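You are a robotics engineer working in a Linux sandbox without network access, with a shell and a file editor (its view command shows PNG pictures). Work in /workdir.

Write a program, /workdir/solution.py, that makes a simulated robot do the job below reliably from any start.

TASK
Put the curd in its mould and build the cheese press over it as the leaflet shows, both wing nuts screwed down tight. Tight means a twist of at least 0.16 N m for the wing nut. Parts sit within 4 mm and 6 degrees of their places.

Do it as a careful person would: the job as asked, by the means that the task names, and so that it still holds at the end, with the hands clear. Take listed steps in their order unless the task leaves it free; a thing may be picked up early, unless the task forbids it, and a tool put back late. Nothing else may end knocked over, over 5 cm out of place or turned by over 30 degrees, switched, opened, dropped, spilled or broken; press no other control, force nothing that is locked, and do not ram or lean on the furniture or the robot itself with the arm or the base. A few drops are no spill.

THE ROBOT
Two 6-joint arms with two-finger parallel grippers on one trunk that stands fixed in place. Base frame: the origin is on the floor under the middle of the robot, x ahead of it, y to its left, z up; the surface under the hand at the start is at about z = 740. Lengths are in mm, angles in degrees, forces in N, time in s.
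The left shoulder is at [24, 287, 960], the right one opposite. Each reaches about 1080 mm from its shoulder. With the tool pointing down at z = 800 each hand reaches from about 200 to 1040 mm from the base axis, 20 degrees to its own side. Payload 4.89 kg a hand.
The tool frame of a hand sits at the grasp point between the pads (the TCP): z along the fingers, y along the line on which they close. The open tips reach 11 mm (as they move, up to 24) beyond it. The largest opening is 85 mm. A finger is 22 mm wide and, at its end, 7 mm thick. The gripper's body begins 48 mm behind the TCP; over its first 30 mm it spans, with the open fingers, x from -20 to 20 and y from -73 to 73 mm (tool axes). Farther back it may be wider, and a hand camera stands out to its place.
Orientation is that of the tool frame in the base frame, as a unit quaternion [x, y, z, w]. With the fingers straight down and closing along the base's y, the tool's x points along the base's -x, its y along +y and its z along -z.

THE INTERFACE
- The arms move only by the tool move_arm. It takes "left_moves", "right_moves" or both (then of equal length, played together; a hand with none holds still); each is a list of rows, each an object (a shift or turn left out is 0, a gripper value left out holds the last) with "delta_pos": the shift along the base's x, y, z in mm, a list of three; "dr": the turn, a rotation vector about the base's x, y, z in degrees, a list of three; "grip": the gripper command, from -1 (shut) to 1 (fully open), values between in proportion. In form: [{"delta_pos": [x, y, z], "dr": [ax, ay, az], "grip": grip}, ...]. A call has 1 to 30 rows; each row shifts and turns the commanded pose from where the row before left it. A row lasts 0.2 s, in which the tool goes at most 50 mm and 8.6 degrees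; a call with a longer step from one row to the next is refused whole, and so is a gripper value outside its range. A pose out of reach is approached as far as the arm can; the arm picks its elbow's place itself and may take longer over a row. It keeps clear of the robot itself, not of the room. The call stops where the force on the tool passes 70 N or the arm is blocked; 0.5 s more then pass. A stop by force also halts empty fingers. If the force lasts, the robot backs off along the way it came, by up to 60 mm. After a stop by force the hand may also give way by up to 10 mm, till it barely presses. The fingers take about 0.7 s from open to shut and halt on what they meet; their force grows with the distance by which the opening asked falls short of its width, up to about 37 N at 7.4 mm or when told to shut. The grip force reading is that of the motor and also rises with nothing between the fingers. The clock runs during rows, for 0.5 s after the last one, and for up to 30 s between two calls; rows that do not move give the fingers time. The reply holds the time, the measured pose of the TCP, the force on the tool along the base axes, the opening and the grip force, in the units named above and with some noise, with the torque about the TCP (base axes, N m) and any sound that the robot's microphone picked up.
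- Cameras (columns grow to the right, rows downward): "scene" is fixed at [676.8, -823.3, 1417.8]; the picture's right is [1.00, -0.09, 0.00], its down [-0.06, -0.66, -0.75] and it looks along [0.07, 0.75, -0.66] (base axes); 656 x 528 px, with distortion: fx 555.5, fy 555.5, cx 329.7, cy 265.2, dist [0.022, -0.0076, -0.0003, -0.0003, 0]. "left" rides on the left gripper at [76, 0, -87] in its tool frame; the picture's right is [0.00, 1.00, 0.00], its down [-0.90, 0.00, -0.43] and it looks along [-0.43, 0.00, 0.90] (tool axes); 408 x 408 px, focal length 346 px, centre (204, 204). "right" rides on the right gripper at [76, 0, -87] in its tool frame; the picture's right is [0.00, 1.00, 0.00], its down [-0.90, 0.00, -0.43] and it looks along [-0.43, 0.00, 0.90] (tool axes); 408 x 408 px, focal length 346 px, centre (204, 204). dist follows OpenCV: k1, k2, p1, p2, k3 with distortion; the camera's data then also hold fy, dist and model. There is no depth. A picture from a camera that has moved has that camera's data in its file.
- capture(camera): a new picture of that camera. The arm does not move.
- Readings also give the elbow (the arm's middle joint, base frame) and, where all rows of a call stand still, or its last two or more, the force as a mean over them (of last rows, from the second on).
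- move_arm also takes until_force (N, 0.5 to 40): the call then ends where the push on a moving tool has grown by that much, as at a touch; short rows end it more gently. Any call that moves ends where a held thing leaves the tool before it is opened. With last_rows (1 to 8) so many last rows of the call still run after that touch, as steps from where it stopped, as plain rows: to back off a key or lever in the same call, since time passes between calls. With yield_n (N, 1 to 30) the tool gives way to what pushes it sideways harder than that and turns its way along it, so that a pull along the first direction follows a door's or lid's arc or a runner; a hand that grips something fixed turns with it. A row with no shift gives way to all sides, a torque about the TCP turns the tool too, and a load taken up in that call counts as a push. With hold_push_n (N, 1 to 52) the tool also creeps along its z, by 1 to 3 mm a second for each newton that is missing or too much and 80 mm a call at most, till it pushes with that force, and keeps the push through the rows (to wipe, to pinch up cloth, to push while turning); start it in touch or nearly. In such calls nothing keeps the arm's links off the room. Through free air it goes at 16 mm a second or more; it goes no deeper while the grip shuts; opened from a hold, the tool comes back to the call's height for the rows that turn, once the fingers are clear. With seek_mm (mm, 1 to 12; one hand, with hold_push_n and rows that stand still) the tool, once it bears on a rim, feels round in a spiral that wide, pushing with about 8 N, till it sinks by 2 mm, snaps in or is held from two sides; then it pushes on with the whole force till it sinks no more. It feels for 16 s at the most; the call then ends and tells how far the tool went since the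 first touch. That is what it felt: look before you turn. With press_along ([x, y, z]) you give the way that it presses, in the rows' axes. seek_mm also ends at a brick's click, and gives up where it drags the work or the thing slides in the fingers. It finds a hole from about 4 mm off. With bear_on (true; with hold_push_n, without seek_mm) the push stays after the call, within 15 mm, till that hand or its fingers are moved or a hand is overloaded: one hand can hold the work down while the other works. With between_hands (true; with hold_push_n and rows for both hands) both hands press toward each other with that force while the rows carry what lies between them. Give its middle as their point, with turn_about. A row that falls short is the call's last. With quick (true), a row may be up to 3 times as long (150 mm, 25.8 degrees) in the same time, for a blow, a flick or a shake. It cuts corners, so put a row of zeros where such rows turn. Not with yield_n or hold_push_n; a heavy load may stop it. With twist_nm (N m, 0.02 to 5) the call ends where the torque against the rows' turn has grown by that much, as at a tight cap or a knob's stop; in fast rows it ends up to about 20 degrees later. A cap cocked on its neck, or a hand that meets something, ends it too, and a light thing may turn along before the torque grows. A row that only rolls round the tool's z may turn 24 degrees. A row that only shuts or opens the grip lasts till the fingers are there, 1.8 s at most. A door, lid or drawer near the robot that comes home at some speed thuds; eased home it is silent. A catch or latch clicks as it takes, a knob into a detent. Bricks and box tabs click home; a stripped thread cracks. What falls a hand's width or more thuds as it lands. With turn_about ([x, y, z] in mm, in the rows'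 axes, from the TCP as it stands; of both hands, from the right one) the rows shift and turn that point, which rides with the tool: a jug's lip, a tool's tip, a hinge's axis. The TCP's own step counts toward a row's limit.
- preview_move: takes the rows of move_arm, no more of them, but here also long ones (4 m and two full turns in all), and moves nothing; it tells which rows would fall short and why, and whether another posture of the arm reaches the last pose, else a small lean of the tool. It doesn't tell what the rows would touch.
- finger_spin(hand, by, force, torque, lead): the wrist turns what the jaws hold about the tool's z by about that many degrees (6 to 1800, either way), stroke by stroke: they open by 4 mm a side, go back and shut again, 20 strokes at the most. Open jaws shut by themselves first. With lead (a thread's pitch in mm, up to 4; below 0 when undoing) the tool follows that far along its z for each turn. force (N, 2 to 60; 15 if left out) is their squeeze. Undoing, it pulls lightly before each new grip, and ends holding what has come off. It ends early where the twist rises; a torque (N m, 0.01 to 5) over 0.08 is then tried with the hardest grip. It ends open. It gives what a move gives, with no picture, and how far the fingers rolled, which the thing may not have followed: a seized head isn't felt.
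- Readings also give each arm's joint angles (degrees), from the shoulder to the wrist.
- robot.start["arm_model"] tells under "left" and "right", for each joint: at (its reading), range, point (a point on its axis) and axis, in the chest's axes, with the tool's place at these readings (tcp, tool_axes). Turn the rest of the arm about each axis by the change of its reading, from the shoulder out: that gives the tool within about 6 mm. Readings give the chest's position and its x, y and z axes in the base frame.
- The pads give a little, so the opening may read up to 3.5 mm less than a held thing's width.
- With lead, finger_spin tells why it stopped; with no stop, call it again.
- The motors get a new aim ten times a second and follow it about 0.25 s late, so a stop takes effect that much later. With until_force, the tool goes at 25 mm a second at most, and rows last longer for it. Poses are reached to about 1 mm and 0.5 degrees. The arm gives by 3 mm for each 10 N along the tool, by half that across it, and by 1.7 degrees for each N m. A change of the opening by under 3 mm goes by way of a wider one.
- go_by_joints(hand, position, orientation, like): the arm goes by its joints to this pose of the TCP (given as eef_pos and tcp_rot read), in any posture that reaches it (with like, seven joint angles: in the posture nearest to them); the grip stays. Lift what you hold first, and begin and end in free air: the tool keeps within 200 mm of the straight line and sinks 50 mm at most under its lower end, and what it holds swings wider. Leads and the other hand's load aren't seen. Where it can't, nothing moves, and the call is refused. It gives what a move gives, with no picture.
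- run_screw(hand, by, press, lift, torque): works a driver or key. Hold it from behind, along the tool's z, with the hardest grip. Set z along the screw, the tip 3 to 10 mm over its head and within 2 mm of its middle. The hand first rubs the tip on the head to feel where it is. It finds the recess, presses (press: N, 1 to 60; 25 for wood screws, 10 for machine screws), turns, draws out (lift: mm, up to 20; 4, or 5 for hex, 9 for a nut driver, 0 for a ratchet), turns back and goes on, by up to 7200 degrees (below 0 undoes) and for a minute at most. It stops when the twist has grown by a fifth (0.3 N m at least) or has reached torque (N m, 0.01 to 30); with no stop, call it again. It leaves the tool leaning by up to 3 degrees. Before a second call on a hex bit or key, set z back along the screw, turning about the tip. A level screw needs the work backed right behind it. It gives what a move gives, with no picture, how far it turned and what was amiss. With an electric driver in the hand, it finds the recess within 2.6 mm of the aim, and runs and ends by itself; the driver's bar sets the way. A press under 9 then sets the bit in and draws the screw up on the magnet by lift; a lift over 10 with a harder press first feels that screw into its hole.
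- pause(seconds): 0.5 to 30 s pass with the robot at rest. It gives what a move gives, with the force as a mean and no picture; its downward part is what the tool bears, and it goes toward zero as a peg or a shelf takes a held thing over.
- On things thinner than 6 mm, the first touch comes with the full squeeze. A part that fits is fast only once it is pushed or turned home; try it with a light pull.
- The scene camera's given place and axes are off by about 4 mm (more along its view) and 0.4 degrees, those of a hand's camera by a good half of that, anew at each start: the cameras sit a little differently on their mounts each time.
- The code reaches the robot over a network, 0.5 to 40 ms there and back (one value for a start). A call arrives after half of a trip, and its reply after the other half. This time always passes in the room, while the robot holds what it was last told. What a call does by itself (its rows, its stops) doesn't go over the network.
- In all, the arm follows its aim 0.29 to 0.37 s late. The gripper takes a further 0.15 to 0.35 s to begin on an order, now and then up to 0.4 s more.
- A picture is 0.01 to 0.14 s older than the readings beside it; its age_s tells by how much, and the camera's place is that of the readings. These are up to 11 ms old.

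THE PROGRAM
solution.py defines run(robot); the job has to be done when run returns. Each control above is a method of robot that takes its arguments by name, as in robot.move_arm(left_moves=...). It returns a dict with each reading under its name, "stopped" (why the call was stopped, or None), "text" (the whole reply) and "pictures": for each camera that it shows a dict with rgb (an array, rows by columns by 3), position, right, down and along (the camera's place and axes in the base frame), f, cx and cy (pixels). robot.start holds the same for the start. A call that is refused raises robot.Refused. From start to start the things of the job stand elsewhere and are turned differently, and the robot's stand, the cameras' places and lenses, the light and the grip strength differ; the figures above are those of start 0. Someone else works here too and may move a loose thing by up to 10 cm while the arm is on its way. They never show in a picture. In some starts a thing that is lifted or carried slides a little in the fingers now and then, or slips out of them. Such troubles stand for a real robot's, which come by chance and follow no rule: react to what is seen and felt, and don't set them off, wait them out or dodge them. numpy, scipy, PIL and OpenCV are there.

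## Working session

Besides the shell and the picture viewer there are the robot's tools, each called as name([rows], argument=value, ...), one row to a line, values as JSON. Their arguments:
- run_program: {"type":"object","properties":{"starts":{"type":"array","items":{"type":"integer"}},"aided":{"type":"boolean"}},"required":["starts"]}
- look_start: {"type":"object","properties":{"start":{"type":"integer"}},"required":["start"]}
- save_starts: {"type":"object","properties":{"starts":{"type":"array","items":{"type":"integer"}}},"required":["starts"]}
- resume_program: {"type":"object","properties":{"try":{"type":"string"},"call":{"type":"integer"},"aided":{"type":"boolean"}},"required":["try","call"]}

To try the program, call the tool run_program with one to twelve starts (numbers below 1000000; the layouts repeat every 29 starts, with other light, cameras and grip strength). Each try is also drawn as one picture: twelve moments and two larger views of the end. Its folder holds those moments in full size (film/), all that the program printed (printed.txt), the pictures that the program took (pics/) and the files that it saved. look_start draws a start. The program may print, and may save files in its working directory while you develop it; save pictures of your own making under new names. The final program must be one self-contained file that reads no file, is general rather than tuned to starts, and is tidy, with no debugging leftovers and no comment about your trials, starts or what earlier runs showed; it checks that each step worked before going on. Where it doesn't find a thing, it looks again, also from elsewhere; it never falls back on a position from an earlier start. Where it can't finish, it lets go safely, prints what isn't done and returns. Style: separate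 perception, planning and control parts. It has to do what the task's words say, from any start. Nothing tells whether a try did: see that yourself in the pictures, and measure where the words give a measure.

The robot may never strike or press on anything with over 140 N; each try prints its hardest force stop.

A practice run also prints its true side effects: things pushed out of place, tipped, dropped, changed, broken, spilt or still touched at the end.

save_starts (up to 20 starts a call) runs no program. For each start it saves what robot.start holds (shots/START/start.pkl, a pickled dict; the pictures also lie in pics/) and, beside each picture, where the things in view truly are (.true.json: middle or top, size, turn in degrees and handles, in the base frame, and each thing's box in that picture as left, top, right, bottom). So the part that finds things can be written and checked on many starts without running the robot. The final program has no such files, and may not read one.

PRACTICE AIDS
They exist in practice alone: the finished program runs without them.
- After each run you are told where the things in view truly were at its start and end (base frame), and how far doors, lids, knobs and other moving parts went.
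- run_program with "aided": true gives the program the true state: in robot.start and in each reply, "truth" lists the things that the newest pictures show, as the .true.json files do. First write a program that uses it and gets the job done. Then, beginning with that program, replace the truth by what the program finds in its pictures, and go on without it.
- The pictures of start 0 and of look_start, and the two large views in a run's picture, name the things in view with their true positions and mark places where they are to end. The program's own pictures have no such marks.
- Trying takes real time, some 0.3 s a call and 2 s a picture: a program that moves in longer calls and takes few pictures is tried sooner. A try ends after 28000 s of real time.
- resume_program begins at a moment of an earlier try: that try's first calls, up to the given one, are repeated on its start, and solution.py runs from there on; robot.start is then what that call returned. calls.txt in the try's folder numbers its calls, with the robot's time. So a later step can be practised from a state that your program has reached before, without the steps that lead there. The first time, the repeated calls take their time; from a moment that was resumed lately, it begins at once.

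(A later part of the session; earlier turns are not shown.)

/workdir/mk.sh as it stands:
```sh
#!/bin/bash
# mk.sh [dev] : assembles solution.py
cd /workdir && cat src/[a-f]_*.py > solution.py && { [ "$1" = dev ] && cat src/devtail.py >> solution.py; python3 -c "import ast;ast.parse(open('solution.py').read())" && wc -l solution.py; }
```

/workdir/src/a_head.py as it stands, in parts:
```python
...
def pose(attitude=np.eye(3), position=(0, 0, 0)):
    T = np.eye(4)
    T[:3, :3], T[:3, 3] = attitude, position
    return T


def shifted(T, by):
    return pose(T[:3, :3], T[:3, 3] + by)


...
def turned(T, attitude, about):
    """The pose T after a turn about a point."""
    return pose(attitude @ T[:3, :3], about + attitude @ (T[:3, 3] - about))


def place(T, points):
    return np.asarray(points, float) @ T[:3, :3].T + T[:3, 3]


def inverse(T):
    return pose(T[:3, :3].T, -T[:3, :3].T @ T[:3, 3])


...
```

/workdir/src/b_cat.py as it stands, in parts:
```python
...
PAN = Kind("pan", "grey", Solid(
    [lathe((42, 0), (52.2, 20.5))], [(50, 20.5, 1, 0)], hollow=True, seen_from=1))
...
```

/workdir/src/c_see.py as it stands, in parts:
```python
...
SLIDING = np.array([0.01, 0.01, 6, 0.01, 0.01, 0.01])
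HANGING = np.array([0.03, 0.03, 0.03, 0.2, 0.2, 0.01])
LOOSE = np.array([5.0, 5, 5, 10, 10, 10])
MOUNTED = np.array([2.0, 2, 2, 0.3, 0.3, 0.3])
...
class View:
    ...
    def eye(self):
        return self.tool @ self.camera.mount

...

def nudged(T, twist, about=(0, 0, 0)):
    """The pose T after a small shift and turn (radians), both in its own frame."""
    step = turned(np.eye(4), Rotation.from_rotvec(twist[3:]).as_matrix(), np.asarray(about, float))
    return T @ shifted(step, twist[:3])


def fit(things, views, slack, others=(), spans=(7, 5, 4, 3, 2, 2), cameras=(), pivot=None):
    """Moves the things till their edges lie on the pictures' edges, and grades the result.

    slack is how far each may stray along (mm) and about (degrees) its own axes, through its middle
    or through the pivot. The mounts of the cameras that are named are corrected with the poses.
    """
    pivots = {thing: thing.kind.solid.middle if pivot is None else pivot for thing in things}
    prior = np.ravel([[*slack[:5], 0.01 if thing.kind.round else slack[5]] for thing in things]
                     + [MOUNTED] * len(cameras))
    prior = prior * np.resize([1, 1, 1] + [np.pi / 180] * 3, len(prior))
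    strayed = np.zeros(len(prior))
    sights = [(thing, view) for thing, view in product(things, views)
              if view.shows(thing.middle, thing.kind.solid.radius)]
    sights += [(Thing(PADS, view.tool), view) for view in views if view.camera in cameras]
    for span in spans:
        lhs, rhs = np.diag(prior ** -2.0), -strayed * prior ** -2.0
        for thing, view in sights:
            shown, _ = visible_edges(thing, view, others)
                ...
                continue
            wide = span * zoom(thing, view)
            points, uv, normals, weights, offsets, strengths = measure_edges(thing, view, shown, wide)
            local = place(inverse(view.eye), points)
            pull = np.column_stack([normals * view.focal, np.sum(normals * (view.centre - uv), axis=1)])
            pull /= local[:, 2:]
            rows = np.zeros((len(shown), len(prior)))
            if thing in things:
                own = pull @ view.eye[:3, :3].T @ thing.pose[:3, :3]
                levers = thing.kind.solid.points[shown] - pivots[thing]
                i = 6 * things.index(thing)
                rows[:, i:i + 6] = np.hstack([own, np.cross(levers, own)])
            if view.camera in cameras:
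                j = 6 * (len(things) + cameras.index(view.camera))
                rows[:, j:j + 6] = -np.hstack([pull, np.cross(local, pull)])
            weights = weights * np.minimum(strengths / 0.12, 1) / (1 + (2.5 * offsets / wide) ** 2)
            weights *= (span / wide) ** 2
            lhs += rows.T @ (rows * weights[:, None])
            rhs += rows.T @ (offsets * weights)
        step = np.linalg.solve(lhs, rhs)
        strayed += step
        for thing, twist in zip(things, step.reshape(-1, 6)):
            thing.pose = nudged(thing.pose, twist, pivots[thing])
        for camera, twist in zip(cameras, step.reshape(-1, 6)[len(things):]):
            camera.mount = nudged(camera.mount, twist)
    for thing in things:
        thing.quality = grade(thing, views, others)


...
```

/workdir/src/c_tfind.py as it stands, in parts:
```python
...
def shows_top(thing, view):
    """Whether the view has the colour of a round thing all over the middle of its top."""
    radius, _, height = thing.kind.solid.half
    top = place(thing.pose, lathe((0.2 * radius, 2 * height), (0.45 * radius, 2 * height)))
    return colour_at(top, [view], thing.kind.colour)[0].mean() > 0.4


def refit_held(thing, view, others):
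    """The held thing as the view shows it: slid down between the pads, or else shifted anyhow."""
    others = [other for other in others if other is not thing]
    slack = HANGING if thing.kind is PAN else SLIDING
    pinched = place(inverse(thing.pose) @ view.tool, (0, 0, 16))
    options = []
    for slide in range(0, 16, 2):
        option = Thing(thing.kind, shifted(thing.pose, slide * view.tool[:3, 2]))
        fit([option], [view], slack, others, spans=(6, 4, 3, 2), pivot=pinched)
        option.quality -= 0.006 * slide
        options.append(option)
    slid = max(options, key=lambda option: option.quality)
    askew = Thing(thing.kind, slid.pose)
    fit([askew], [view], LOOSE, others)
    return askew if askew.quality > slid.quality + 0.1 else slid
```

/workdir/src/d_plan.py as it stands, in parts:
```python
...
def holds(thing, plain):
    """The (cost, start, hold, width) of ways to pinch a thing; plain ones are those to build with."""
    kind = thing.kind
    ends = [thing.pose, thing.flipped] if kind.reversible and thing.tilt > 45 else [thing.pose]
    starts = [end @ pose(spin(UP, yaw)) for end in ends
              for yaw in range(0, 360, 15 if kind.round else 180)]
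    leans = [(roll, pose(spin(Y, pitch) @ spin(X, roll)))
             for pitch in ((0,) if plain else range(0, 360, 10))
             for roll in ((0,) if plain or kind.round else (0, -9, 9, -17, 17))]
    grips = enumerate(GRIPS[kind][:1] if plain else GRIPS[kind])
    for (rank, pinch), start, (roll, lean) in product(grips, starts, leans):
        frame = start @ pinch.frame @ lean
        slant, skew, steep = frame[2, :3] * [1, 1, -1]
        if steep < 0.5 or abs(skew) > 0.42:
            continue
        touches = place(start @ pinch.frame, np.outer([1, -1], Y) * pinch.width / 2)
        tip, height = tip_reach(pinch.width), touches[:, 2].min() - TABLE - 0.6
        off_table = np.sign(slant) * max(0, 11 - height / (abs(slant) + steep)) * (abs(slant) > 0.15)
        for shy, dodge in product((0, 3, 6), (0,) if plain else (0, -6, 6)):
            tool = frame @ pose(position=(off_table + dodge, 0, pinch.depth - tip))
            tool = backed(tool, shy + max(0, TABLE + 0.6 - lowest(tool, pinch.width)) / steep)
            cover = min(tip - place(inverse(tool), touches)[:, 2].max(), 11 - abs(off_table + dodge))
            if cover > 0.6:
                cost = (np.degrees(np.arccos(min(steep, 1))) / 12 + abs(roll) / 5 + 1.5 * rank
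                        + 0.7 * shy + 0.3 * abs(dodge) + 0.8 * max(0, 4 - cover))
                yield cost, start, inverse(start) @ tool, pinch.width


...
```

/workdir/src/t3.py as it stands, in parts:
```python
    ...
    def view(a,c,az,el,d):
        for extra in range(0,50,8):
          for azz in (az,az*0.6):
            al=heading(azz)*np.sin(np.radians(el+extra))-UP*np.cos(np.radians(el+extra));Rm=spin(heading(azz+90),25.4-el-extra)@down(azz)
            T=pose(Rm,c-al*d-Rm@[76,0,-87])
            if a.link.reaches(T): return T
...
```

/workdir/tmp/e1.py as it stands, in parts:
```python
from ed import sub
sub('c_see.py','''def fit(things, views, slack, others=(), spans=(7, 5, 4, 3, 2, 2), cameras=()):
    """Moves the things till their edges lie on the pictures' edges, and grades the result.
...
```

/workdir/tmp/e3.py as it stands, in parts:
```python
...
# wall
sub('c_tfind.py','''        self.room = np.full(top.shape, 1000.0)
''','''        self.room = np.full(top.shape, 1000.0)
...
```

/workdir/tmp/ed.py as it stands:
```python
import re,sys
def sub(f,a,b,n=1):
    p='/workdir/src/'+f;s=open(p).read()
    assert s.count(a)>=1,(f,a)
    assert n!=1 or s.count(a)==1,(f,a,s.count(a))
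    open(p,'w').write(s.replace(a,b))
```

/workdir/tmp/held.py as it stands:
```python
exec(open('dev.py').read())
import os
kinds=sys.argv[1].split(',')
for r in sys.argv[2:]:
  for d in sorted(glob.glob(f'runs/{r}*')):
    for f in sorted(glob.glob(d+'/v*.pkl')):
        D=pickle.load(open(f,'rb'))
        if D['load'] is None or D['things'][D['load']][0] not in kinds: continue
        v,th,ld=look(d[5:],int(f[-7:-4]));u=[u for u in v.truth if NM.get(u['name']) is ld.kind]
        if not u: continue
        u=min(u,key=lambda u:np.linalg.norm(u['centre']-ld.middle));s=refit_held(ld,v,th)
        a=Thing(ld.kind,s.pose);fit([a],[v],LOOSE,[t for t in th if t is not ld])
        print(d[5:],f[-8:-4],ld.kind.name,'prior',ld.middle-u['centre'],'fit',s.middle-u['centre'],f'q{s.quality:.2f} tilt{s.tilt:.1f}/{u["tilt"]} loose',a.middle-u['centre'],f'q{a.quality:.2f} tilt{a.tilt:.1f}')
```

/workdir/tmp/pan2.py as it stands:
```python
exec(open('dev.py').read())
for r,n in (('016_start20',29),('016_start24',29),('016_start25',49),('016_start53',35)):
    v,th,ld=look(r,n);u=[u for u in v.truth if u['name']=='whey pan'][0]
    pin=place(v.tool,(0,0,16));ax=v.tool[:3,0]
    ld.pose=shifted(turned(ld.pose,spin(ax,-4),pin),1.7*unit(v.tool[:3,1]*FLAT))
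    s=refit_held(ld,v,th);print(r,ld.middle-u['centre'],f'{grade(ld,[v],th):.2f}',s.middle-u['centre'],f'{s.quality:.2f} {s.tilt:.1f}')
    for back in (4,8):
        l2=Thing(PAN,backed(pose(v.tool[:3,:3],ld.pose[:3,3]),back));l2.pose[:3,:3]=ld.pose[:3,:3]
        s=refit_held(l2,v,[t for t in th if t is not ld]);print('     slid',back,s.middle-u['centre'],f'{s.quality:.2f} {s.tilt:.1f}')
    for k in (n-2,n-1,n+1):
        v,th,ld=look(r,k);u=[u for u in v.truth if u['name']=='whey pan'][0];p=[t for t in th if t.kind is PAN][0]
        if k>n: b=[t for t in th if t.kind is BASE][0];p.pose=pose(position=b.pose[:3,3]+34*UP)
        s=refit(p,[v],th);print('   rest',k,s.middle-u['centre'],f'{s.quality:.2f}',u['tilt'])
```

```bash
cd /workdir && cat > tmp/e4.py <<'EOF'
from ed import sub
sub('c_see.py','cameras=(), pivot=None):','cameras=(), frame=None):')
sub('c_see.py','''    slack is how far each may stray along (mm) and about (degrees) its own axes, through its middle
    or through the pivot. The mounts of the cameras that are named are corrected with the poses.
    """
    pivots = {thing: thing.kind.solid.middle if pivot is None else pivot for thing in things}
    prior = np.ravel([[*slack[:5], 0.01 if thing.kind.round else slack[5]] for thing in things]
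                     + [MOUNTED] * len(cameras))
''','''    slack is how far each may stray along (mm) and about (degrees) its own axes, or those of the
    given frame. The mounts of the cameras that are named are corrected along with the poses.
    """
    axes = {thing: pose(position=thing.kind.solid.middle) if frame is None
            else inverse(thing.pose) @ frame for thing in things}
    prior = np.ravel([[*slack[:5], 0.01 if thing.kind.round and frame is None else slack[5]]
                      for thing in things] + [MOUNTED] * len(cameras))
''')
sub('c_see.py','''                own = pull @ view.eye[:3, :3].T @ thing.pose[:3, :3]
                levers = thing.kind.solid.points[shown] - pivots[thing]
''','''                own = pull @ view.eye[:3, :3].T @ (thing.pose @ axes[thing])[:3, :3]
                levers = place(inverse(axes[thing]), thing.kind.solid.points[shown])
''')
sub('c_see.py','nudged(thing.pose, twist, pivots[thing])','nudged(thing.pose @ axes[thing], twist) @ inverse(axes[thing])')
sub('c_see.py','''def nudged(T, twist, about=(0, 0, 0)):
    """The pose T after a small shift and turn (radians), both in its own frame."""
    step = turned(np.eye(4), Rotation.from_rotvec(twist[3:]).as_matrix(), np.asarray(about, float))
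    return T @ shifted(step, twist[:3])
''','''def nudged(T, twist):
    """The pose T after a small shift and turn (radians), both in its own frame."""
    return T @ pose(Rotation.from_rotvec(twist[3:]).as_matrix(), twist[:3])
''')
sub('c_see.py','''HANGING = np.array([0.03, 0.03, 0.03, 0.2, 0.2, 0.01])
''','''SHIFTING = np.array([3, 0.03, 3, 0.3, 8, 0.3])
''')
sub('c_tfind.py','''    slack = HANGING if thing.kind is PAN else SLIDING
    pinched = place(inverse(thing.pose) @ view.tool, (0, 0, 16))
    options = []
    for slide in range(0, 16, 2):
''','''    pads = view.tool @ pose(position=(0, 0, 16))
    options = []
    for slide in range(0, 16, 3):
''')
sub('c_tfind.py','fit([option], [view], slack, others, spans=(6, 4, 3, 2), pivot=pinched)','fit([option], [view], SLIDING, others, spans=(4, 3, 2), frame=pads)')
sub('c_tfind.py','fit([askew], [view], LOOSE, others)','fit([askew], [view], SHIFTING, others, frame=pads)')
sub('c_tfind.py','''slid down between the pads, or else shifted anyhow."""''','''slid down between the pads, or else shifted there."""''')
sub('c_tfind.py','.mean() > 0.4','.mean() > 0.33')
EOF
cd tmp && python3 e4.py && cd .. && export OMP_NUM_THREADS=1 OPENBLAS_NUM_THREADS=1 && python3 tmp/pan2.py | grep -v rest; python3 tmp/held.py mould,curd 016 | cut -c1-110 | head -12
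```

```text
016_start20 [-0.1  -0.29  0.11] 0.79 [-0.14 -0.37 -0.09] 0.80 3.8
     slid 4 [-0.13 -0.36 -0.06] 0.78 3.8
     slid 8 [-0.12 -0.32  0.04] 0.76 3.8
016_start24 [ 0.59 -0.27  0.33] 0.67 [ 0.53 -0.56 -0.37] 0.78 3.8
     slid 4 [ 0.53 -0.55 -0.34] 0.76 3.8
     slid 8 [ 0.32 -0.35 -0.07] 0.83 3.9
016_start25 [-0.03  0.31 -0.43] 0.59 [ 0.94 -0.21 -1.01] 0.80 4.0
     slid 4 [ 0.94 -0.21 -1.  ] 0.80 4.0
     slid 8 [ 0.94 -0.22 -1.01] 0.80 4.0
016_start53 [-1.02  0.31 -0.39] 0.56 [-0.04  0.01 -0.65] 0.77 4.0
     slid 4 [-0.04  0.02 -0.64] 0.77 4.0
     slid 8 [-0.04  0.02 -0.64] 0.77 4.0
016_start20 v033 mould prior [ 0.5  -0.05 -0.9 ] fit [ 0.5  -0.05 -0.2 ] q0.73 tilt0.2/0 loose [ 0.61  0.08 -0
016_start20 v037 curd prior [-0.04 -0.37  0.6 ] fit [-0.04 -0.37  0.66] q0.87 tilt0.2/0 loose [ 0.04 -0.4   0.
016_start24 v033 mould prior [ 0.6  -0.17 -0.29] fit [ 0.6  -0.17 -0.46] q0.79 tilt0.3/1 loose [ 0.45 -0.21 -0
016_start24 v037 curd prior [ 0.12 -0.15  0.01] fit [ 0.12 -0.15 -0.09] q0.88 tilt0.3/1 loose [ 0.17 -0.18 -0.
016_start25 v053 mould prior [-0.31  0.37  0.9 ] fit [-0.31  0.37  1.  ] q0.73 tilt0.3/0 loose [-0.02  0.15  0
016_start25 v054 mould prior [0.4  0.14 0.5 ] fit [0.4  0.14 0.46] q0.71 tilt0.4/0 loose [ 0.81 -0.11  0.03] q
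016_start25 v055 mould prior [-0.2   0.22  0.16] fit [-0.2   0.22  0.19] q0.74 tilt0.3/0 loose [ 0.08  0.05 -0
016_start25 v056 mould prior [ 0.14 -0.27  0.5 ] fit [ 0.14 -0.27  0.46] q0.71 tilt0.3/0 loose [ 0.54 -0.48  0
016_start25 v057 mould prior [0.24 0.29 0.47] fit [0.24 0.29 0.51] q0.74 tilt0.2/0 loose [0.53 0.14 0.24] q0.7
016_start25 v058 mould prior [-0.3   0.02  0.41] fit [-0.29  0.02  0.37] q0.71 tilt0.3/0 loose [ 0.11 -0.3  -0
016_start25 v059 mould prior [-0.26  0.39  0.27] fit [-0.26  0.39  0.31] q0.75 tilt0.2/0 loose [0.03 0.25 0.02
016_start25 v060 mould prior [-0.19  0.52  0.61] fit [-0.19  0.52  0.54] q0.69 tilt0.3/0 loose [0.1  0.27 0.24
```

```bash
cd /workdir && export OMP_NUM_THREADS=1 OPENBLAS_NUM_THREADS=1 && cat tmp/mock.py | head -70
```

```text
exec(open('dev.py').read())
KINDS={k.name:k for k in list(NM.values())+[PEG]}
class Refused(Exception): pass
def load_bench(lay):
    b=Bench.__new__(Bench);b.bare,b.inland,b.room,th=pickle.load(open(f'tmp/bench{lay}.pkl','rb'));b.things=[Thing(KINDS[n],p,0.8) for n,p in th];b.failed_grasps=[];return b
class Mock:
    Refused=Refused
    def __init__(s):
        s.T={'left':pose(down(0),(593,139,1030)),'right':pose(down(0),(611,-456,1090))};s.w={'left':85.,'right':85.};s.clock=0;s.calls=0;s.m=0;s.width=0;s.pinched=None;s.notes=[]
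        s.start=dict(s.reply(),**{'chest position':[0,0,960],'arm_model':{'left':{'point':[[60,420,0]]},'right':{'point':[[60,-420,0]]}}})
    def reply(s,stopped=None):
        r={'stopped':stopped}
        for h in s.T: r.update({h+'_tcp_rot':Rotation.from_matrix(s.T[h][:3,:3]).as_quat(),h+'_eef_pos':s.T[h][:3,3].copy(),h+'_opening':s.w[h],h+'_moment':[0,0,s.m]})
        return r
    def pause(s,seconds): s.clock+=seconds;s.calls+=1;return s.reply()
    def note(s,t):
        if t not in s.notes: s.notes.append(t)
    def move_arm(s,left_moves=None,right_moves=None,**k):
        h='left' if left_moves else 'right';rows=left_moves or right_moves;assert 1<=len(rows)<=30;s.calls+=1;s.clock+=0.5
        arm=[a for a in job.arms.values() if a.side==h][0];s.m=0
        for r in rows:
            d=np.array(r.get('delta_pos',[0,0,0.]));dr=np.array(r.get('dr',[0,0,0.]));s.clock+=0.2
            assert np.linalg.norm(d)<=50 and (np.linalg.norm(dr)<=8.6 or (np.linalg.norm(dr)<=24 and angle(abs(dr@s.T[h][:3,2])*s.T[h][:3,2],dr*np.sign(dr@s.T[h][:3,2]))<.5)),r
            T=s.T[h]=pose(Rotation.from_rotvec(dr,degrees=True).as_matrix()@s.T[h][:3,:3],s.T[h][:3,3]+d)
            if 'grip' in r:
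                assert -1<=r['grip']<=1,r
                w=(r['grip']+1)*42.5;w=w if w>0 else (16 if s.pinched is None or job.seats[-2].part and not job.seats[-1].part and s.pinched is job.seats[-2].part else s.width);s.clock+=0.7*(abs(w-s.w[h])>1);s.w[h]=w
            q=arm.link.joints(T)
            if np.any(q<arm.link.LOW-[3,3,5,3,3,6]) or np.any(q>arm.link.HIGH+[3,3,3,3,3,6]): s.note(f'reach {h} {STAGE[0]} {np.flatnonzero((q<arm.link.LOW)|(q>arm.link.HIGH))}')
            ld=arm.load and Thing(arm.load.kind,T@inverse(arm.grasp.hold))
            if np.linalg.norm(d)>5 or np.linalg.norm(dr)>4 and 'twist_nm' not in k and 'hold_push_n' not in k:
                ign=[arm.load,s.pinched];g=gaps(job.bench,arm.link,T,s.w[h],ign,ld,limit=4)
                if g.min()<0.5:
                    names=[t.kind.name for t in job.bench.things if t not in ign]+['fixture','fixture-arm','table-arm'];s.note(f'hit {names[np.argmin(g)]} {STAGE[0]} {g.min():.0f}')
            if 'until_force' in k and ld:
                if ld.corners[:,2].min()<TABLE-0.01 and d[2]<0:
                    s.T[h]=shifted(T,UP*(TABLE-ld.corners[:,2].min()));return s.reply('touch')
                if ld.kind is NUT and ld.pose[2,3]<958 and ld.pose[2,3]>940: s.T[h]=shifted(T,UP*(958-ld.pose[2,3]));return s.reply('touch')
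                if ld.kind is NUT and d[2]>0 and 950<ld.pose[2,3]<965: return s.reply('pull')
            if 'twist_nm' in k:
                s.turned=getattr(s,'turned',{});key=tuple((T[:2,3]/40).round());s.turned[key]=s.turned.get(key,0)+np.linalg.norm(dr)
                if s.turned[key]>9/PITCH*360: s.m=0.22;return s.reply('twist')
        return s.reply()
STAGE=[''];MOVED=[]
def refit(thing,views,others): return Thing(thing.kind,thing.pose.copy(),0.8)
def refit_held(thing,view,others): return Thing(thing.kind,thing.pose.copy(),0.8)
def recognise(guess,views,others=()):
    t=min([t for t in ALL if t.kind is guess.kind],key=lambda t:np.linalg.norm(t.middle-guess.middle));p=t.pose
    if t.tilt<25 and t in MOVED or t.tilt<1: p=levelled(p,t.middle);p[2,3]=TABLE if p[2,3]<TABLE+6 else p[2,3]
    return Thing(t.kind,p.copy(),0.8)
def look(s): s.pause();s.robot.clock+=0;s.robot.pics=getattr(s.robot,'pics',0)+1;return None
Arm.look=look
def survey(s):
    s.sweep(0);s.bench=B
    for link,arm in s.arms.items(): s.views_from(arm,plan_calibration(link,s.base))
    for t in list(B.things):
        if t.kind in(SPRING,NUT): STAGE[0]='inspect';n=[len(plan_views(B,l,t)) for l in s.arms];max(n)<3 and robot.note(f'views {n}');s.inspect_again(t)
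Job.survey=survey
Job.search=lambda s,kind,near=None,views=None:recognise(Thing(kind,pose(position=near-kind.solid.middle)),None)
_p=Job.pinch
def pinch(s,thing,grasp):
    robot.width=grasp.width;robot.pinched=thing;tool=grasp.start@grasp.hold;STAGE[0]=thing.kind.name
    g=gaps(s.bench,grasp.link,tool,grasp.opening,[thing]).min()
    OUT.append(f"{thing.kind.name.split()[-1][:4]}{'LR'[int(grasp.link.side<0)]}"+(f'(t{thing.tilt:.0f},l{angle(tool[:3,2],-UP):.0f},w{grasp.width:.0f})' if thing.tilt>.5 or tool[2,2]>-.99 and thing.kind is not PAN else '')+(f'[g{g:.1f}]' if g<4 else ''))
    return _p(s,thing,grasp)
Job.pinch=pinch
_s=Job.set_down
def set_down(s,arm,goal): MOVED.append(arm.load);OUT.append(f'>{Thing(arm.load.kind,goal).tilt:.0f}');_s(s,arm,goal)
Job.set_down=set_down
_t=Job.tighten
```

```bash
cd /workdir && export OMP_NUM_THREADS=1 OPENBLAS_NUM_THREADS=1 && sed -i 's/b.failed_grasps=\[\];return b/b.failed_grasps=[];b.wall=AREA[b.inland>0][:,1].max()+80;return b/; s/^def look(s)/def shows_top(t,v): return True\ndef look(s)/' tmp/mock.py && (python3 tmp/mock.py 21 26 > tmp/m1.txt 2>&1 & python3 tmp/mock.py 9 24 > tmp/m2.txt 2>&1; wait); cut -c1-420 tmp/m1.txt tmp/m2.txt; ./mk.sh dev
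```

```text
21 cpu 6 sim 155 calls 61 pics 26 {The pan lies where no hand can take it.} STOP a step has failed too often []
26 cpu 6 sim 163 calls 60 pics 26 {The pan lies where no hand can take it.} STOP a step has failed too often []
9 cpu 8 sim 198 calls 81 pics 32 moulR >0 {The pan lies where no hand can take it.} STOP a step has failed too often []
24 cpu 7 sim 200 calls 81 pics 32 moulL >0 {The pan lies where no hand can take it.} STOP a step has failed too often []
1949 solution.py
```

```bash
cd /workdir && export OMP_NUM_THREADS=1 OPENBLAS_NUM_THREADS=1 && sed -i 's/abs(skew) > 0.42/abs(skew) > 0.46/' src/d_plan.py && (python3 tmp/mock.py 21 26 > tmp/m1.txt 2>&1 & python3 tmp/mock.py 9 24 > tmp/m2.txt 2>&1; wait); cut -c1-420 tmp/m1.txt tmp/m2.txt; ./mk.sh dev
```

```text
21 cpu 15 sim 874 calls 439 pics 91 panL moulL curdL follL pushL barR spriR spriR barL(t0,l10,w32) >0 barL washR washL nutR nutL(t51,l2,w4) >0 nutR OK []
26 cpu 14 sim 838 calls 418 pics 85 panL moulL curdL follL pushL barL spriR spriR(t90,l10,w18) >20 spriL barR washR washL nutR nutL OK []
9 cpu 14 sim 817 calls 417 pics 85 panL moulL curdL follL pushL barR spriL spriL(t89,l30,w18) >0 spriL barR washR washR nutR nutR OK []
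24 cpu 11 sim 769 calls 396 pics 79 panL moulL curdL follL pushL barR spriR spriR barR washR washR nutL nutR OK []
1949 solution.py
```

run_program(starts=[24,25,53,54,4,9,20,22], aided=true)

```text
start 24: the program ran to its end; ended at 1017 s after 613 calls; force stops 0; side effects: none; picture: runs/017_start24/film.png
truly, at the start (base frame, mm): press base middle [736.0, -60.0, 850.0], turned 39.0 degrees; whey pan middle [632.0, 144.0, 751.0], turned -96.0 degrees; cheese mould middle [509.0, 142.0, 777.0], turned -119.0 degrees; wrapped curd middle [843.0, 292.0, 767.0], turned -151.0 degrees; follower disc middle [635.0, 372.0, 756.0], turned 68.0 degrees; blue pusher middle [751.0, 273.0, 758.0], turned -66.0 degrees; press bar middle [752.0, -361.0, 748.0], turned -80.0 degrees; press spring middle [699.0, -209.0, 754.0], turned -116.0 degrees; thick washer middle [583.0, -307.0, 760.0], turned -89.0 degrees; press bar middle [852.0, -300.0, 748.0], turned -79.0 degrees; press spring middle [563.0, -93.0, 754.0], turned -103.0 degrees; thick washer middle [635.0, -306.0, 760.0], turned -89.0 degrees; wing nut middle [647.0, -457.0, 751.0], turned -143.0 degrees; wing nut middle [548.0, -153.0, 751.0], turned 105.0 degrees; peg board middle [609.0, -307.0, 752.0], turned -89.0 degrees; curd saucer middle [770.0, 160.0, 748.0], turned -90.0 degrees
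truly, at the end (base frame, mm): press base middle [736.0, -59.0, 850.0], turned 37.0 degrees; whey pan middle [735.0, -59.0, 785.0], turned -110.0 degrees; cheese mould middle [734.0, -59.0, 815.0], turned -128.0 degrees; follower disc middle [735.0, -59.0, 852.0], turned 44.0 degrees; blue pusher middle [735.0, -60.0, 866.0], turned -121.0 degrees; press bar middle [735.0, -60.0, 892.0], turned 37.0 degrees; thick washer middle [674.0, -107.0, 946.0], turned -75.0 degrees; press bar middle [736.0, -60.0, 936.0], turned 38.0 degrees; thick washer middle [797.0, -12.0, 946.0], turned -68.0 degrees; wing nut middle [798.0, -12.0, 961.0], turned -12.0 degrees; wing nut middle [674.0, -107.0, 961.0], turned -81.0 degrees; peg board middle [609.0, -307.0, 752.0], turned -89.0 degrees
A wing nut holds against 0.21 N m.
A wing nut holds against 0.34 N m.
A wing nut holds against 0.27 N m.
The press is built and tight.

start 25: the program ran to its end; ended at 912 s after 459 calls; force stops 0; side effects: none; picture: runs/017_start25/film.png
truly, at the start (base frame, mm): press base middle [777.0, 60.0, 850.0], turned 114.0 degrees; whey pan middle [595.0, 282.0, 751.0], turned 174.0 degrees; cheese mould middle [722.0, 389.0, 777.0], turned 7.0 degrees; wrapped curd middle [882.0, 249.0, 767.0], turned 62.0 degrees; follower disc middle [841.0, 435.0, 756.0], turned -142.0 degrees; blue pusher middle [610.0, 395.0, 758.0], turned -62.0 degrees; press bar middle [864.0, -225.0, 748.0], turned 100.0 degrees; press spring middle [728.0, -240.0, 754.0], turned -65.0 degrees; thick washer middle [599.0, -220.0, 760.0], turned -90.0 degrees; press bar middle [770.0, -209.0, 748.0], turned -86.0 degrees; press spring middle [634.0, -107.0, 754.0], turned -145.0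 degrees; thick washer middle [651.0, -220.0, 760.0], turned -90.0 degrees; wing nut middle [591.0, -360.0, 751.0], turned -27.0 degrees; wing nut middle [546.0, -188.0, 751.0], turned 154.0 degrees; peg board middle [625.0, -220.0, 752.0], turned -90.0 degrees; curd saucer middle [770.0, 260.0, 748.0], turned -90.0 degrees
truly, at the end (base frame, mm): press base middle [777.0, 60.0, 850.0], turned 114.0 degrees; whey pan middle [777.0, 60.0, 785.0], turned 131.0 degrees; cheese mould middle [777.0, 61.0, 815.0], turned -13.0 degrees; follower disc middle [778.0, 60.0, 852.0], turned -169.0 degrees; blue pusher middle [610.0, 395.0, 758.0], turned -62.0 degrees; press bar middle [864.0, -225.0, 748.0], turned 100.0 degrees; press spring middle [728.0, -240.0, 754.0], turned -65.0 degrees; thick washer middle [599.0, -220.0, 760.0], turned -90.0 degrees; press bar middle [770.0, -209.0, 748.0], turned -86.0 degrees; press spring middle [634.0, -107.0, 754.0], turned -145.0 degrees; thick washer middle [651.0, -220.0, 760.0], turned -90.0 degrees; wing nut middle [591.0, -360.0, 751.0], turned -27.0 degrees; wing nut middle [526.0, -95.0, 751.0], turned 166.0 degrees
The job has to stop: a follower is nowhere to be seen.
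Not done: fitting a follower, fitting a pusher, fitting a bar, fitting a spring, fitting a spring, fitting a bar, fitting a washer, fitting a washer, fitting a wing nut, fitting a wing nut, tightening a wing nut, tightening a wing nut.

start 53: the program ran to its end; ended at 1150 s after 652 calls; force stops 0; side effects: none; picture: runs/017_start53/film.png
truly, at the start (base frame, mm): press base middle [736.0, -60.0, 850.0], turned 39.0 degrees; whey pan middle [632.0, 144.0, 751.0], turned -96.0 degrees; cheese mould middle [509.0, 142.0, 777.0], turned -119.0 degrees; wrapped curd middle [843.0, 292.0, 767.0], turned -151.0 degrees; follower disc middle [635.0, 372.0, 756.0], turned 68.0 degrees; blue pusher middle [751.0, 274.0, 758.0], turned -66.0 degrees; press bar middle [752.0, -361.0, 748.0], turned -80.0 degrees; press spring middle [699.0, -209.0, 754.0], turned -116.0 degrees; thick washer middle [583.0, -307.0, 760.0], turned -89.0 degrees; press bar middle [852.0, -300.0, 748.0], turned -79.0 degrees; press spring middle [563.0, -93.0, 754.0], turned -102.0 degrees; thick washer middle [635.0, -306.0, 760.0], turned -89.0 degrees; wing nut middle [647.0, -457.0, 751.0], turned -143.0 degrees; wing nut middle [548.0, -153.0, 751.0], turned 105.0 degrees; peg board middle [609.0, -307.0, 752.0], turned -89.0 degrees; curd saucer middle [770.0, 160.0, 748.0], turned -90.0 degrees
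truly, at the end (base frame, mm): press base middle [738.0, -64.0, 850.0], turned 33.0 degrees; whey pan middle [738.0, -63.0, 785.0], turned -114.0 degrees; cheese mould middle [738.0, -63.0, 815.0], turned -130.0 degrees; follower disc middle [737.0, -62.0, 852.0], turned 33.0 degrees; blue pusher middle [737.0, -62.0, 866.0], turned -92.0 degrees; press bar middle [738.0, -63.0, 892.0], turned 33.0 degrees; thick washer middle [803.0, -21.0, 946.0], turned -36.0 degrees; press bar middle [737.0, -65.0, 936.0], turned 33.0 degrees; thick washer middle [673.0, -107.0, 946.0], turned -61.0 degrees; wing nut middle [803.0, -21.0, 961.0], turned -17.0 degrees; wing nut middle [673.0, -107.0, 961.0], turned -67.0 degrees; peg board middle [609.0, -307.0, 752.0], turned -89.0 degrees
The washer is not between the fingers.
A wing nut holds against 0.26 N m.
A wing nut holds against 0.24 N m.
A wing nut holds against 0.40 N m.
The press is built and tight.

start 54: the program ran to its end; ended at 1466 s after 817 calls; force stops 0; side effects: none; picture: runs/017_start54/film.png
truly, at the start (base frame, mm): press base middle [777.0, 60.0, 850.0], turned 114.0 degrees; whey pan middle [595.0, 282.0, 751.0], turned 174.0 degrees; cheese mould middle [722.0, 389.0, 777.0], turned 7.0 degrees; wrapped curd middle [882.0, 249.0, 767.0], turned 62.0 degrees; follower disc middle [841.0, 435.0, 756.0], turned -142.0 degrees; blue pusher middle [610.0, 395.0, 758.0], turned -62.0 degrees; press bar middle [864.0, -225.0, 748.0], turned 100.0 degrees; press spring middle [728.0, -240.0, 754.0], turned -65.0 degrees; thick washer middle [599.0, -220.0, 760.0], turned -90.0 degrees; press bar middle [770.0, -209.0, 748.0], turned -86.0 degrees; press spring middle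 [634.0, -107.0, 754.0], turned -145.0 degrees; thick washer middle [651.0, -220.0, 760.0], turned -90.0 degrees; wing nut middle [591.0, -360.0, 751.0], turned -27.0 degrees; wing nut middle [546.0, -188.0, 751.0], turned 154.0 degrees; peg board middle [625.0, -220.0, 752.0], turned -90.0 degrees; curd saucer middle [770.0, 260.0, 748.0], turned -90.0 degrees
truly, at the end (base frame, mm): press base middle [704.0, 37.0, 850.0], turned 62.0 degrees; whey pan middle [702.0, 37.0, 785.0], turned 84.0 degrees; cheese mould middle [698.0, 40.0, 815.0], turned -78.0 degrees; follower disc middle [699.0, 41.0, 852.0], turned 142.0 degrees; blue pusher middle [699.0, 40.0, 866.0], turned -147.0 degrees; press bar middle [702.0, 37.0, 936.0], turned -118.0 degrees; thick washer middle [739.0, 106.0, 946.0], turned 31.0 degrees; press bar middle [703.0, 37.0, 892.0], turned 62.0 degrees; thick washer middle [667.0, -31.0, 946.0], turned -87.0 degrees; wing nut middle [667.0, -32.0, 961.0], turned 112.0 degrees; wing nut middle [740.0, 106.0, 961.0], turned -98.0 degrees; peg board middle [625.0, -220.0, 752.0], turned -90.0 degrees
The mould is no longer where it was.
The washer has slipped from the fingers.
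The washer did not sit right in the fingers.
The base is no longer where it was.
A wing nut holds against 0.25 N m.
The base is no longer where it was.
A wing nut holds against 0.23 N m.
A wing nut holds against 0.21 N m.
The press is built and tight.

start 4: the program ran to its end; ended at 1221 s after 680 calls; force stops 0; side effects: none; picture: runs/017_start4/film.png
truly, at the start (base frame, mm): press base middle [728.0, 45.0, 850.0], turned -86.0 degrees; whey pan middle [796.0, 425.0, 751.0], turned -164.0 degrees; cheese mould middle [632.0, 232.0, 777.0], turned -126.0 degrees; wrapped curd middle [889.0, 81.0, 767.0], turned 53.0 degrees; follower disc middle [604.0, 508.0, 756.0], turned 142.0 degrees; blue pusher middle [691.0, 384.0, 758.0], turned -95.0 degrees; press bar middle [775.0, -212.0, 748.0], turned -115.0 degrees; press spring middle [842.0, -29.0, 754.0], turned 107.0 degrees; thick washer middle [569.0, -199.0, 760.0], turned -101.0 degrees; press bar middle [804.0, -387.0, 748.0], turned 161.0 degrees; press spring middle [617.0, 122.0, 754.0], turned 145.0 degrees; thick washer middle [620.0, -209.0, 760.0], turned -101.0 degrees; wing nut middle [900.0, -304.0, 751.0], turned -154.0 degrees; wing nut middle [744.0, -265.0, 767.0], turned -47.0 degrees; peg board middle [594.0, -204.0, 752.0], turned -101.0 degrees; curd saucer middle [820.0, 260.0, 748.0], turned -90.0 degrees
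truly, at the end (base frame, mm): press base middle [767.0, 46.0, 850.0], turned -114.0 degrees; whey pan middle [767.0, 47.0, 785.0], turned 115.0 degrees; cheese mould middle [765.0, 48.0, 815.0], turned -176.0 degrees; follower disc middle [765.0, 46.0, 852.0], turned 77.0 degrees; blue pusher middle [764.0, 47.0, 866.0], turned -159.0 degrees; press bar middle [766.0, 46.0, 936.0], turned -114.0 degrees; press bar middle [766.0, 46.0, 892.0], turned -114.0 degrees; thick washer middle [798.0, 117.0, 946.0], turned -141.0 degrees; wing nut middle [799.0, 117.0, 961.0], turned -41.0 degrees
A wing nut holds against 0.25 N m.
The base is no longer where it was.
A wing nut holds against 0.30 N m.
The press is built and tight.

start 9: the program ran to its end; ended at 812 s after 398 calls; force stops 0; side effects: none; picture: runs/017_start9/film.png
truly, at the start (base frame, mm): press base middle [689.0, 85.0, 850.0], turned -7.0 degrees; whey pan middle [634.0, 336.0, 751.0], turned -88.0 degrees; cheese mould middle [586.0, 223.0, 777.0], turned 163.0 degrees; wrapped curd middle [881.0, 92.0, 767.0], turned -126.0 degrees; follower disc middle [834.0, 482.0, 756.0], turned -138.0 degrees; blue pusher middle [650.0, 594.0, 758.0], turned 40.0 degrees; press bar middle [775.0, -206.0, 748.0], turned -97.0 degrees; press spring middle [550.0, -21.0, 754.0], turned -61.0 degrees; thick washer middle [632.0, -152.0, 760.0], turned -98.0 degrees; press bar middle [845.0, -115.0, 748.0], turned -91.0 degrees; press spring middle [725.0, -243.0, 748.0], turned -95.0 degrees; thick washer middle [684.0, -159.0, 760.0], turned -98.0 degrees; wing nut middle [911.0, -111.0, 751.0], turned 52.0 degrees; wing nut middle [613.0, -39.0, 751.0], turned 157.0 degrees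; peg board middle [658.0, -156.0, 752.0], turned -98.0 degrees
truly, at the end (base frame, mm): press base middle [689.0, 85.0, 850.0], turned -7.0 degrees; whey pan middle [634.0, 430.0, 751.0], turned -105.0 degrees; cheese mould middle [595.0, 237.0, 777.0], turned 163.0 degrees; wrapped curd middle [881.0, 92.0, 767.0], turned -126.0 degrees; follower disc middle [834.0, 482.0, 756.0], turned -138.0 degrees; blue pusher middle [650.0, 594.0, 758.0], turned 40.0 degrees; press bar middle [775.0, -206.0, 748.0], turned -97.0 degrees; press spring middle [550.0, -21.0, 754.0], turned -61.0 degrees; thick washer middle [632.0, -152.0, 760.0], turned -98.0 degrees; press bar middle [845.0, -115.0, 748.0], turned -91.0 degrees; press spring middle [725.0, -243.0, 748.0], turned -95.0 degrees; thick washer middle [684.0, -159.0, 760.0], turned -98.0 degrees; wing nut middle [911.0, -111.0, 751.0], turned 52.0 degrees; wing nut middle [613.0, -39.0, 751.0], turned 157.0 degrees
The base is no longer where it was.
The pan has slipped from the fingers.
The pan has slipped from the fingers.
The pan has slipped from the fingers.
The pan did not sit right in the fingers.
The pan did not sit right in the fingers.
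The pan has slipped from the fingers.
The pan has slipped from the fingers.
The pan did not sit right in the fingers.
The job has to stop: a step has failed too often.
Not done: fitting a pan, fitting a mould, fitting a curd, fitting a follower, fitting a pusher, fitting a bar, fitting a spring, fitting a spring, fitting a bar, fitting a washer, fitting a washer, fitting a wing nut, fitting a wing nut, tightening a wing nut, tightening a wing nut.

start 20: the program ran to its end; ended at 1606 s after 882 calls; force stops 0; side effects: none; picture: runs/017_start20/film.png
truly, at the start (base frame, mm): press base middle [635.0, -76.0, 850.0], turned -2.0 degrees; whey pan middle [629.0, 166.0, 751.0], turned -89.0 degrees; cheese mould middle [714.0, 283.0, 777.0], turned -23.0 degrees; wrapped curd middle [511.0, 102.0, 767.0], turned 114.0 degrees; follower disc middle [722.0, 406.0, 756.0], turned -177.0 degrees; blue pusher middle [530.0, 258.0, 758.0], turned 78.0 degrees; press bar middle [753.0, -351.0, 748.0], turned -86.0 degrees; press spring middle [699.0, -295.0, 754.0], turned 53.0 degrees; thick washer middle [594.0, -305.0, 760.0], turned -90.0 degrees; press bar middle [869.0, -235.0, 748.0], turned -86.0 degrees; press spring middle [922.0, -281.0, 748.0], turned -85.0 degrees; thick washer middle [646.0, -305.0, 760.0], turned -90.0 degrees; wing nut middle [547.0, -461.0, 751.0], turned -12.0 degrees; wing nut middle [528.0, -315.0, 751.0], turned -31.0 degrees; peg board middle [620.0, -305.0, 752.0], turned -90.0 degrees; curd saucer middle [770.0, 160.0, 748.0], turned -90.0 degrees
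truly, at the end (base frame, mm): press base middle [640.0, -49.0, 850.0], turned -23.0 degrees; whey pan middle [638.0, -48.0, 785.0], turned -135.0 degrees; cheese mould middle [639.0, -48.0, 815.0], turned -74.0 degrees; follower disc middle [640.0, -49.0, 852.0], turned 126.0 degrees; blue pusher middle [639.0, -49.0, 866.0], turned 25.0 degrees; press bar middle [640.0, -49.0, 892.0], turned -23.0 degrees; press spring middle [567.0, -18.0, 914.0], turned 64.0 degrees; thick washer middle [712.0, -78.0, 946.0], turned -78.0 degrees; press bar middle [639.0, -48.0, 936.0], turned -23.0 degrees; press spring middle [711.0, -78.0, 914.0], turned -67.0 degrees; thick washer middle [568.0, -18.0, 946.0], turned -79.0 degrees; wing nut middle [568.0, -19.0, 961.0], turned -99.0 degrees; wing nut middle [712.0, -79.0, 961.0], turned 149.0 degrees; peg board middle [620.0, -305.0, 752.0], turned -90.0 degrees
The base is no longer where it was.
The spring is no longer where it was.
A wing nut holds against 0.21 N m.
The base is no longer where it was.
The job has to stop: a base is nowhere to be seen.
Not done: tightening a wing nut.

start 22: the program ran to its end; ended at 1682 s after 915 calls; force stops 0; side effects: none; picture: runs/017_start22/film.png
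truly, at the start (base frame, mm): press base middle [723.0, -17.0, 850.0], turned -2.0 degrees; whey pan middle [626.0, 270.0, 751.0], turned 55.0 degrees; cheese mould middle [633.0, 114.0, 777.0], turned -134.0 degrees; wrapped curd middle [802.0, 464.0, 767.0], turned -95.0 degrees; follower disc middle [785.0, 140.0, 756.0], turned 35.0 degrees; blue pusher middle [635.0, 401.0, 758.0], turned 131.0 degrees; press bar middle [779.0, -209.0, 748.0], turned -100.0 degrees; press spring middle [559.0, -261.0, 754.0], turned 29.0 degrees; thick washer middle [649.0, -220.0, 760.0], turned -90.0 degrees; press bar middle [925.0, -271.0, 748.0], turned 128.0 degrees; press spring middle [577.0, 14.0, 754.0], turned 154.0 degrees; thick washer middle [701.0, -220.0, 760.0], turned -90.0 degrees; wing nut middle [675.0, -346.0, 748.0], turned 8.0 degrees; wing nut middle [594.0, -151.0, 751.0], turned -44.0 degrees; peg board middle [675.0, -220.0, 752.0], turned -90.0 degrees; curd saucer middle [820.0, 260.0, 748.0], turned -90.0 degrees
truly, at the end (base frame, mm): press base middle [720.0, -33.0, 850.0], turned -14.0 degrees; whey pan middle [720.0, -34.0, 785.0], turned -4.0 degrees; cheese mould middle [721.0, -36.0, 815.0], turned -158.0 degrees; follower disc middle [721.0, -37.0, 852.0], turned 2.0 degrees; blue pusher middle [722.0, -37.0, 866.0], turned 76.0 degrees; press bar middle [720.0, -34.0, 892.0], turned 166.0 degrees; thick washer middle [644.0, -14.0, 946.0], turned -98.0 degrees; press bar middle [719.0, -34.0, 936.0], turned 166.0 degrees; thick washer middle [795.0, -54.0, 946.0], turned -104.0 degrees; wing nut middle [809.0, -167.0, 751.0], turned 8.0 degrees; wing nut middle [645.0, -14.0, 961.0], turned 162.0 degrees
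The spring would not go into its place.
A wing nut holds against 0.27 N m.
The base is no longer where it was.
The job has to stop: a base is nowhere to be seen.
Not done: fitting a wing nut, tightening a wing nut.
```

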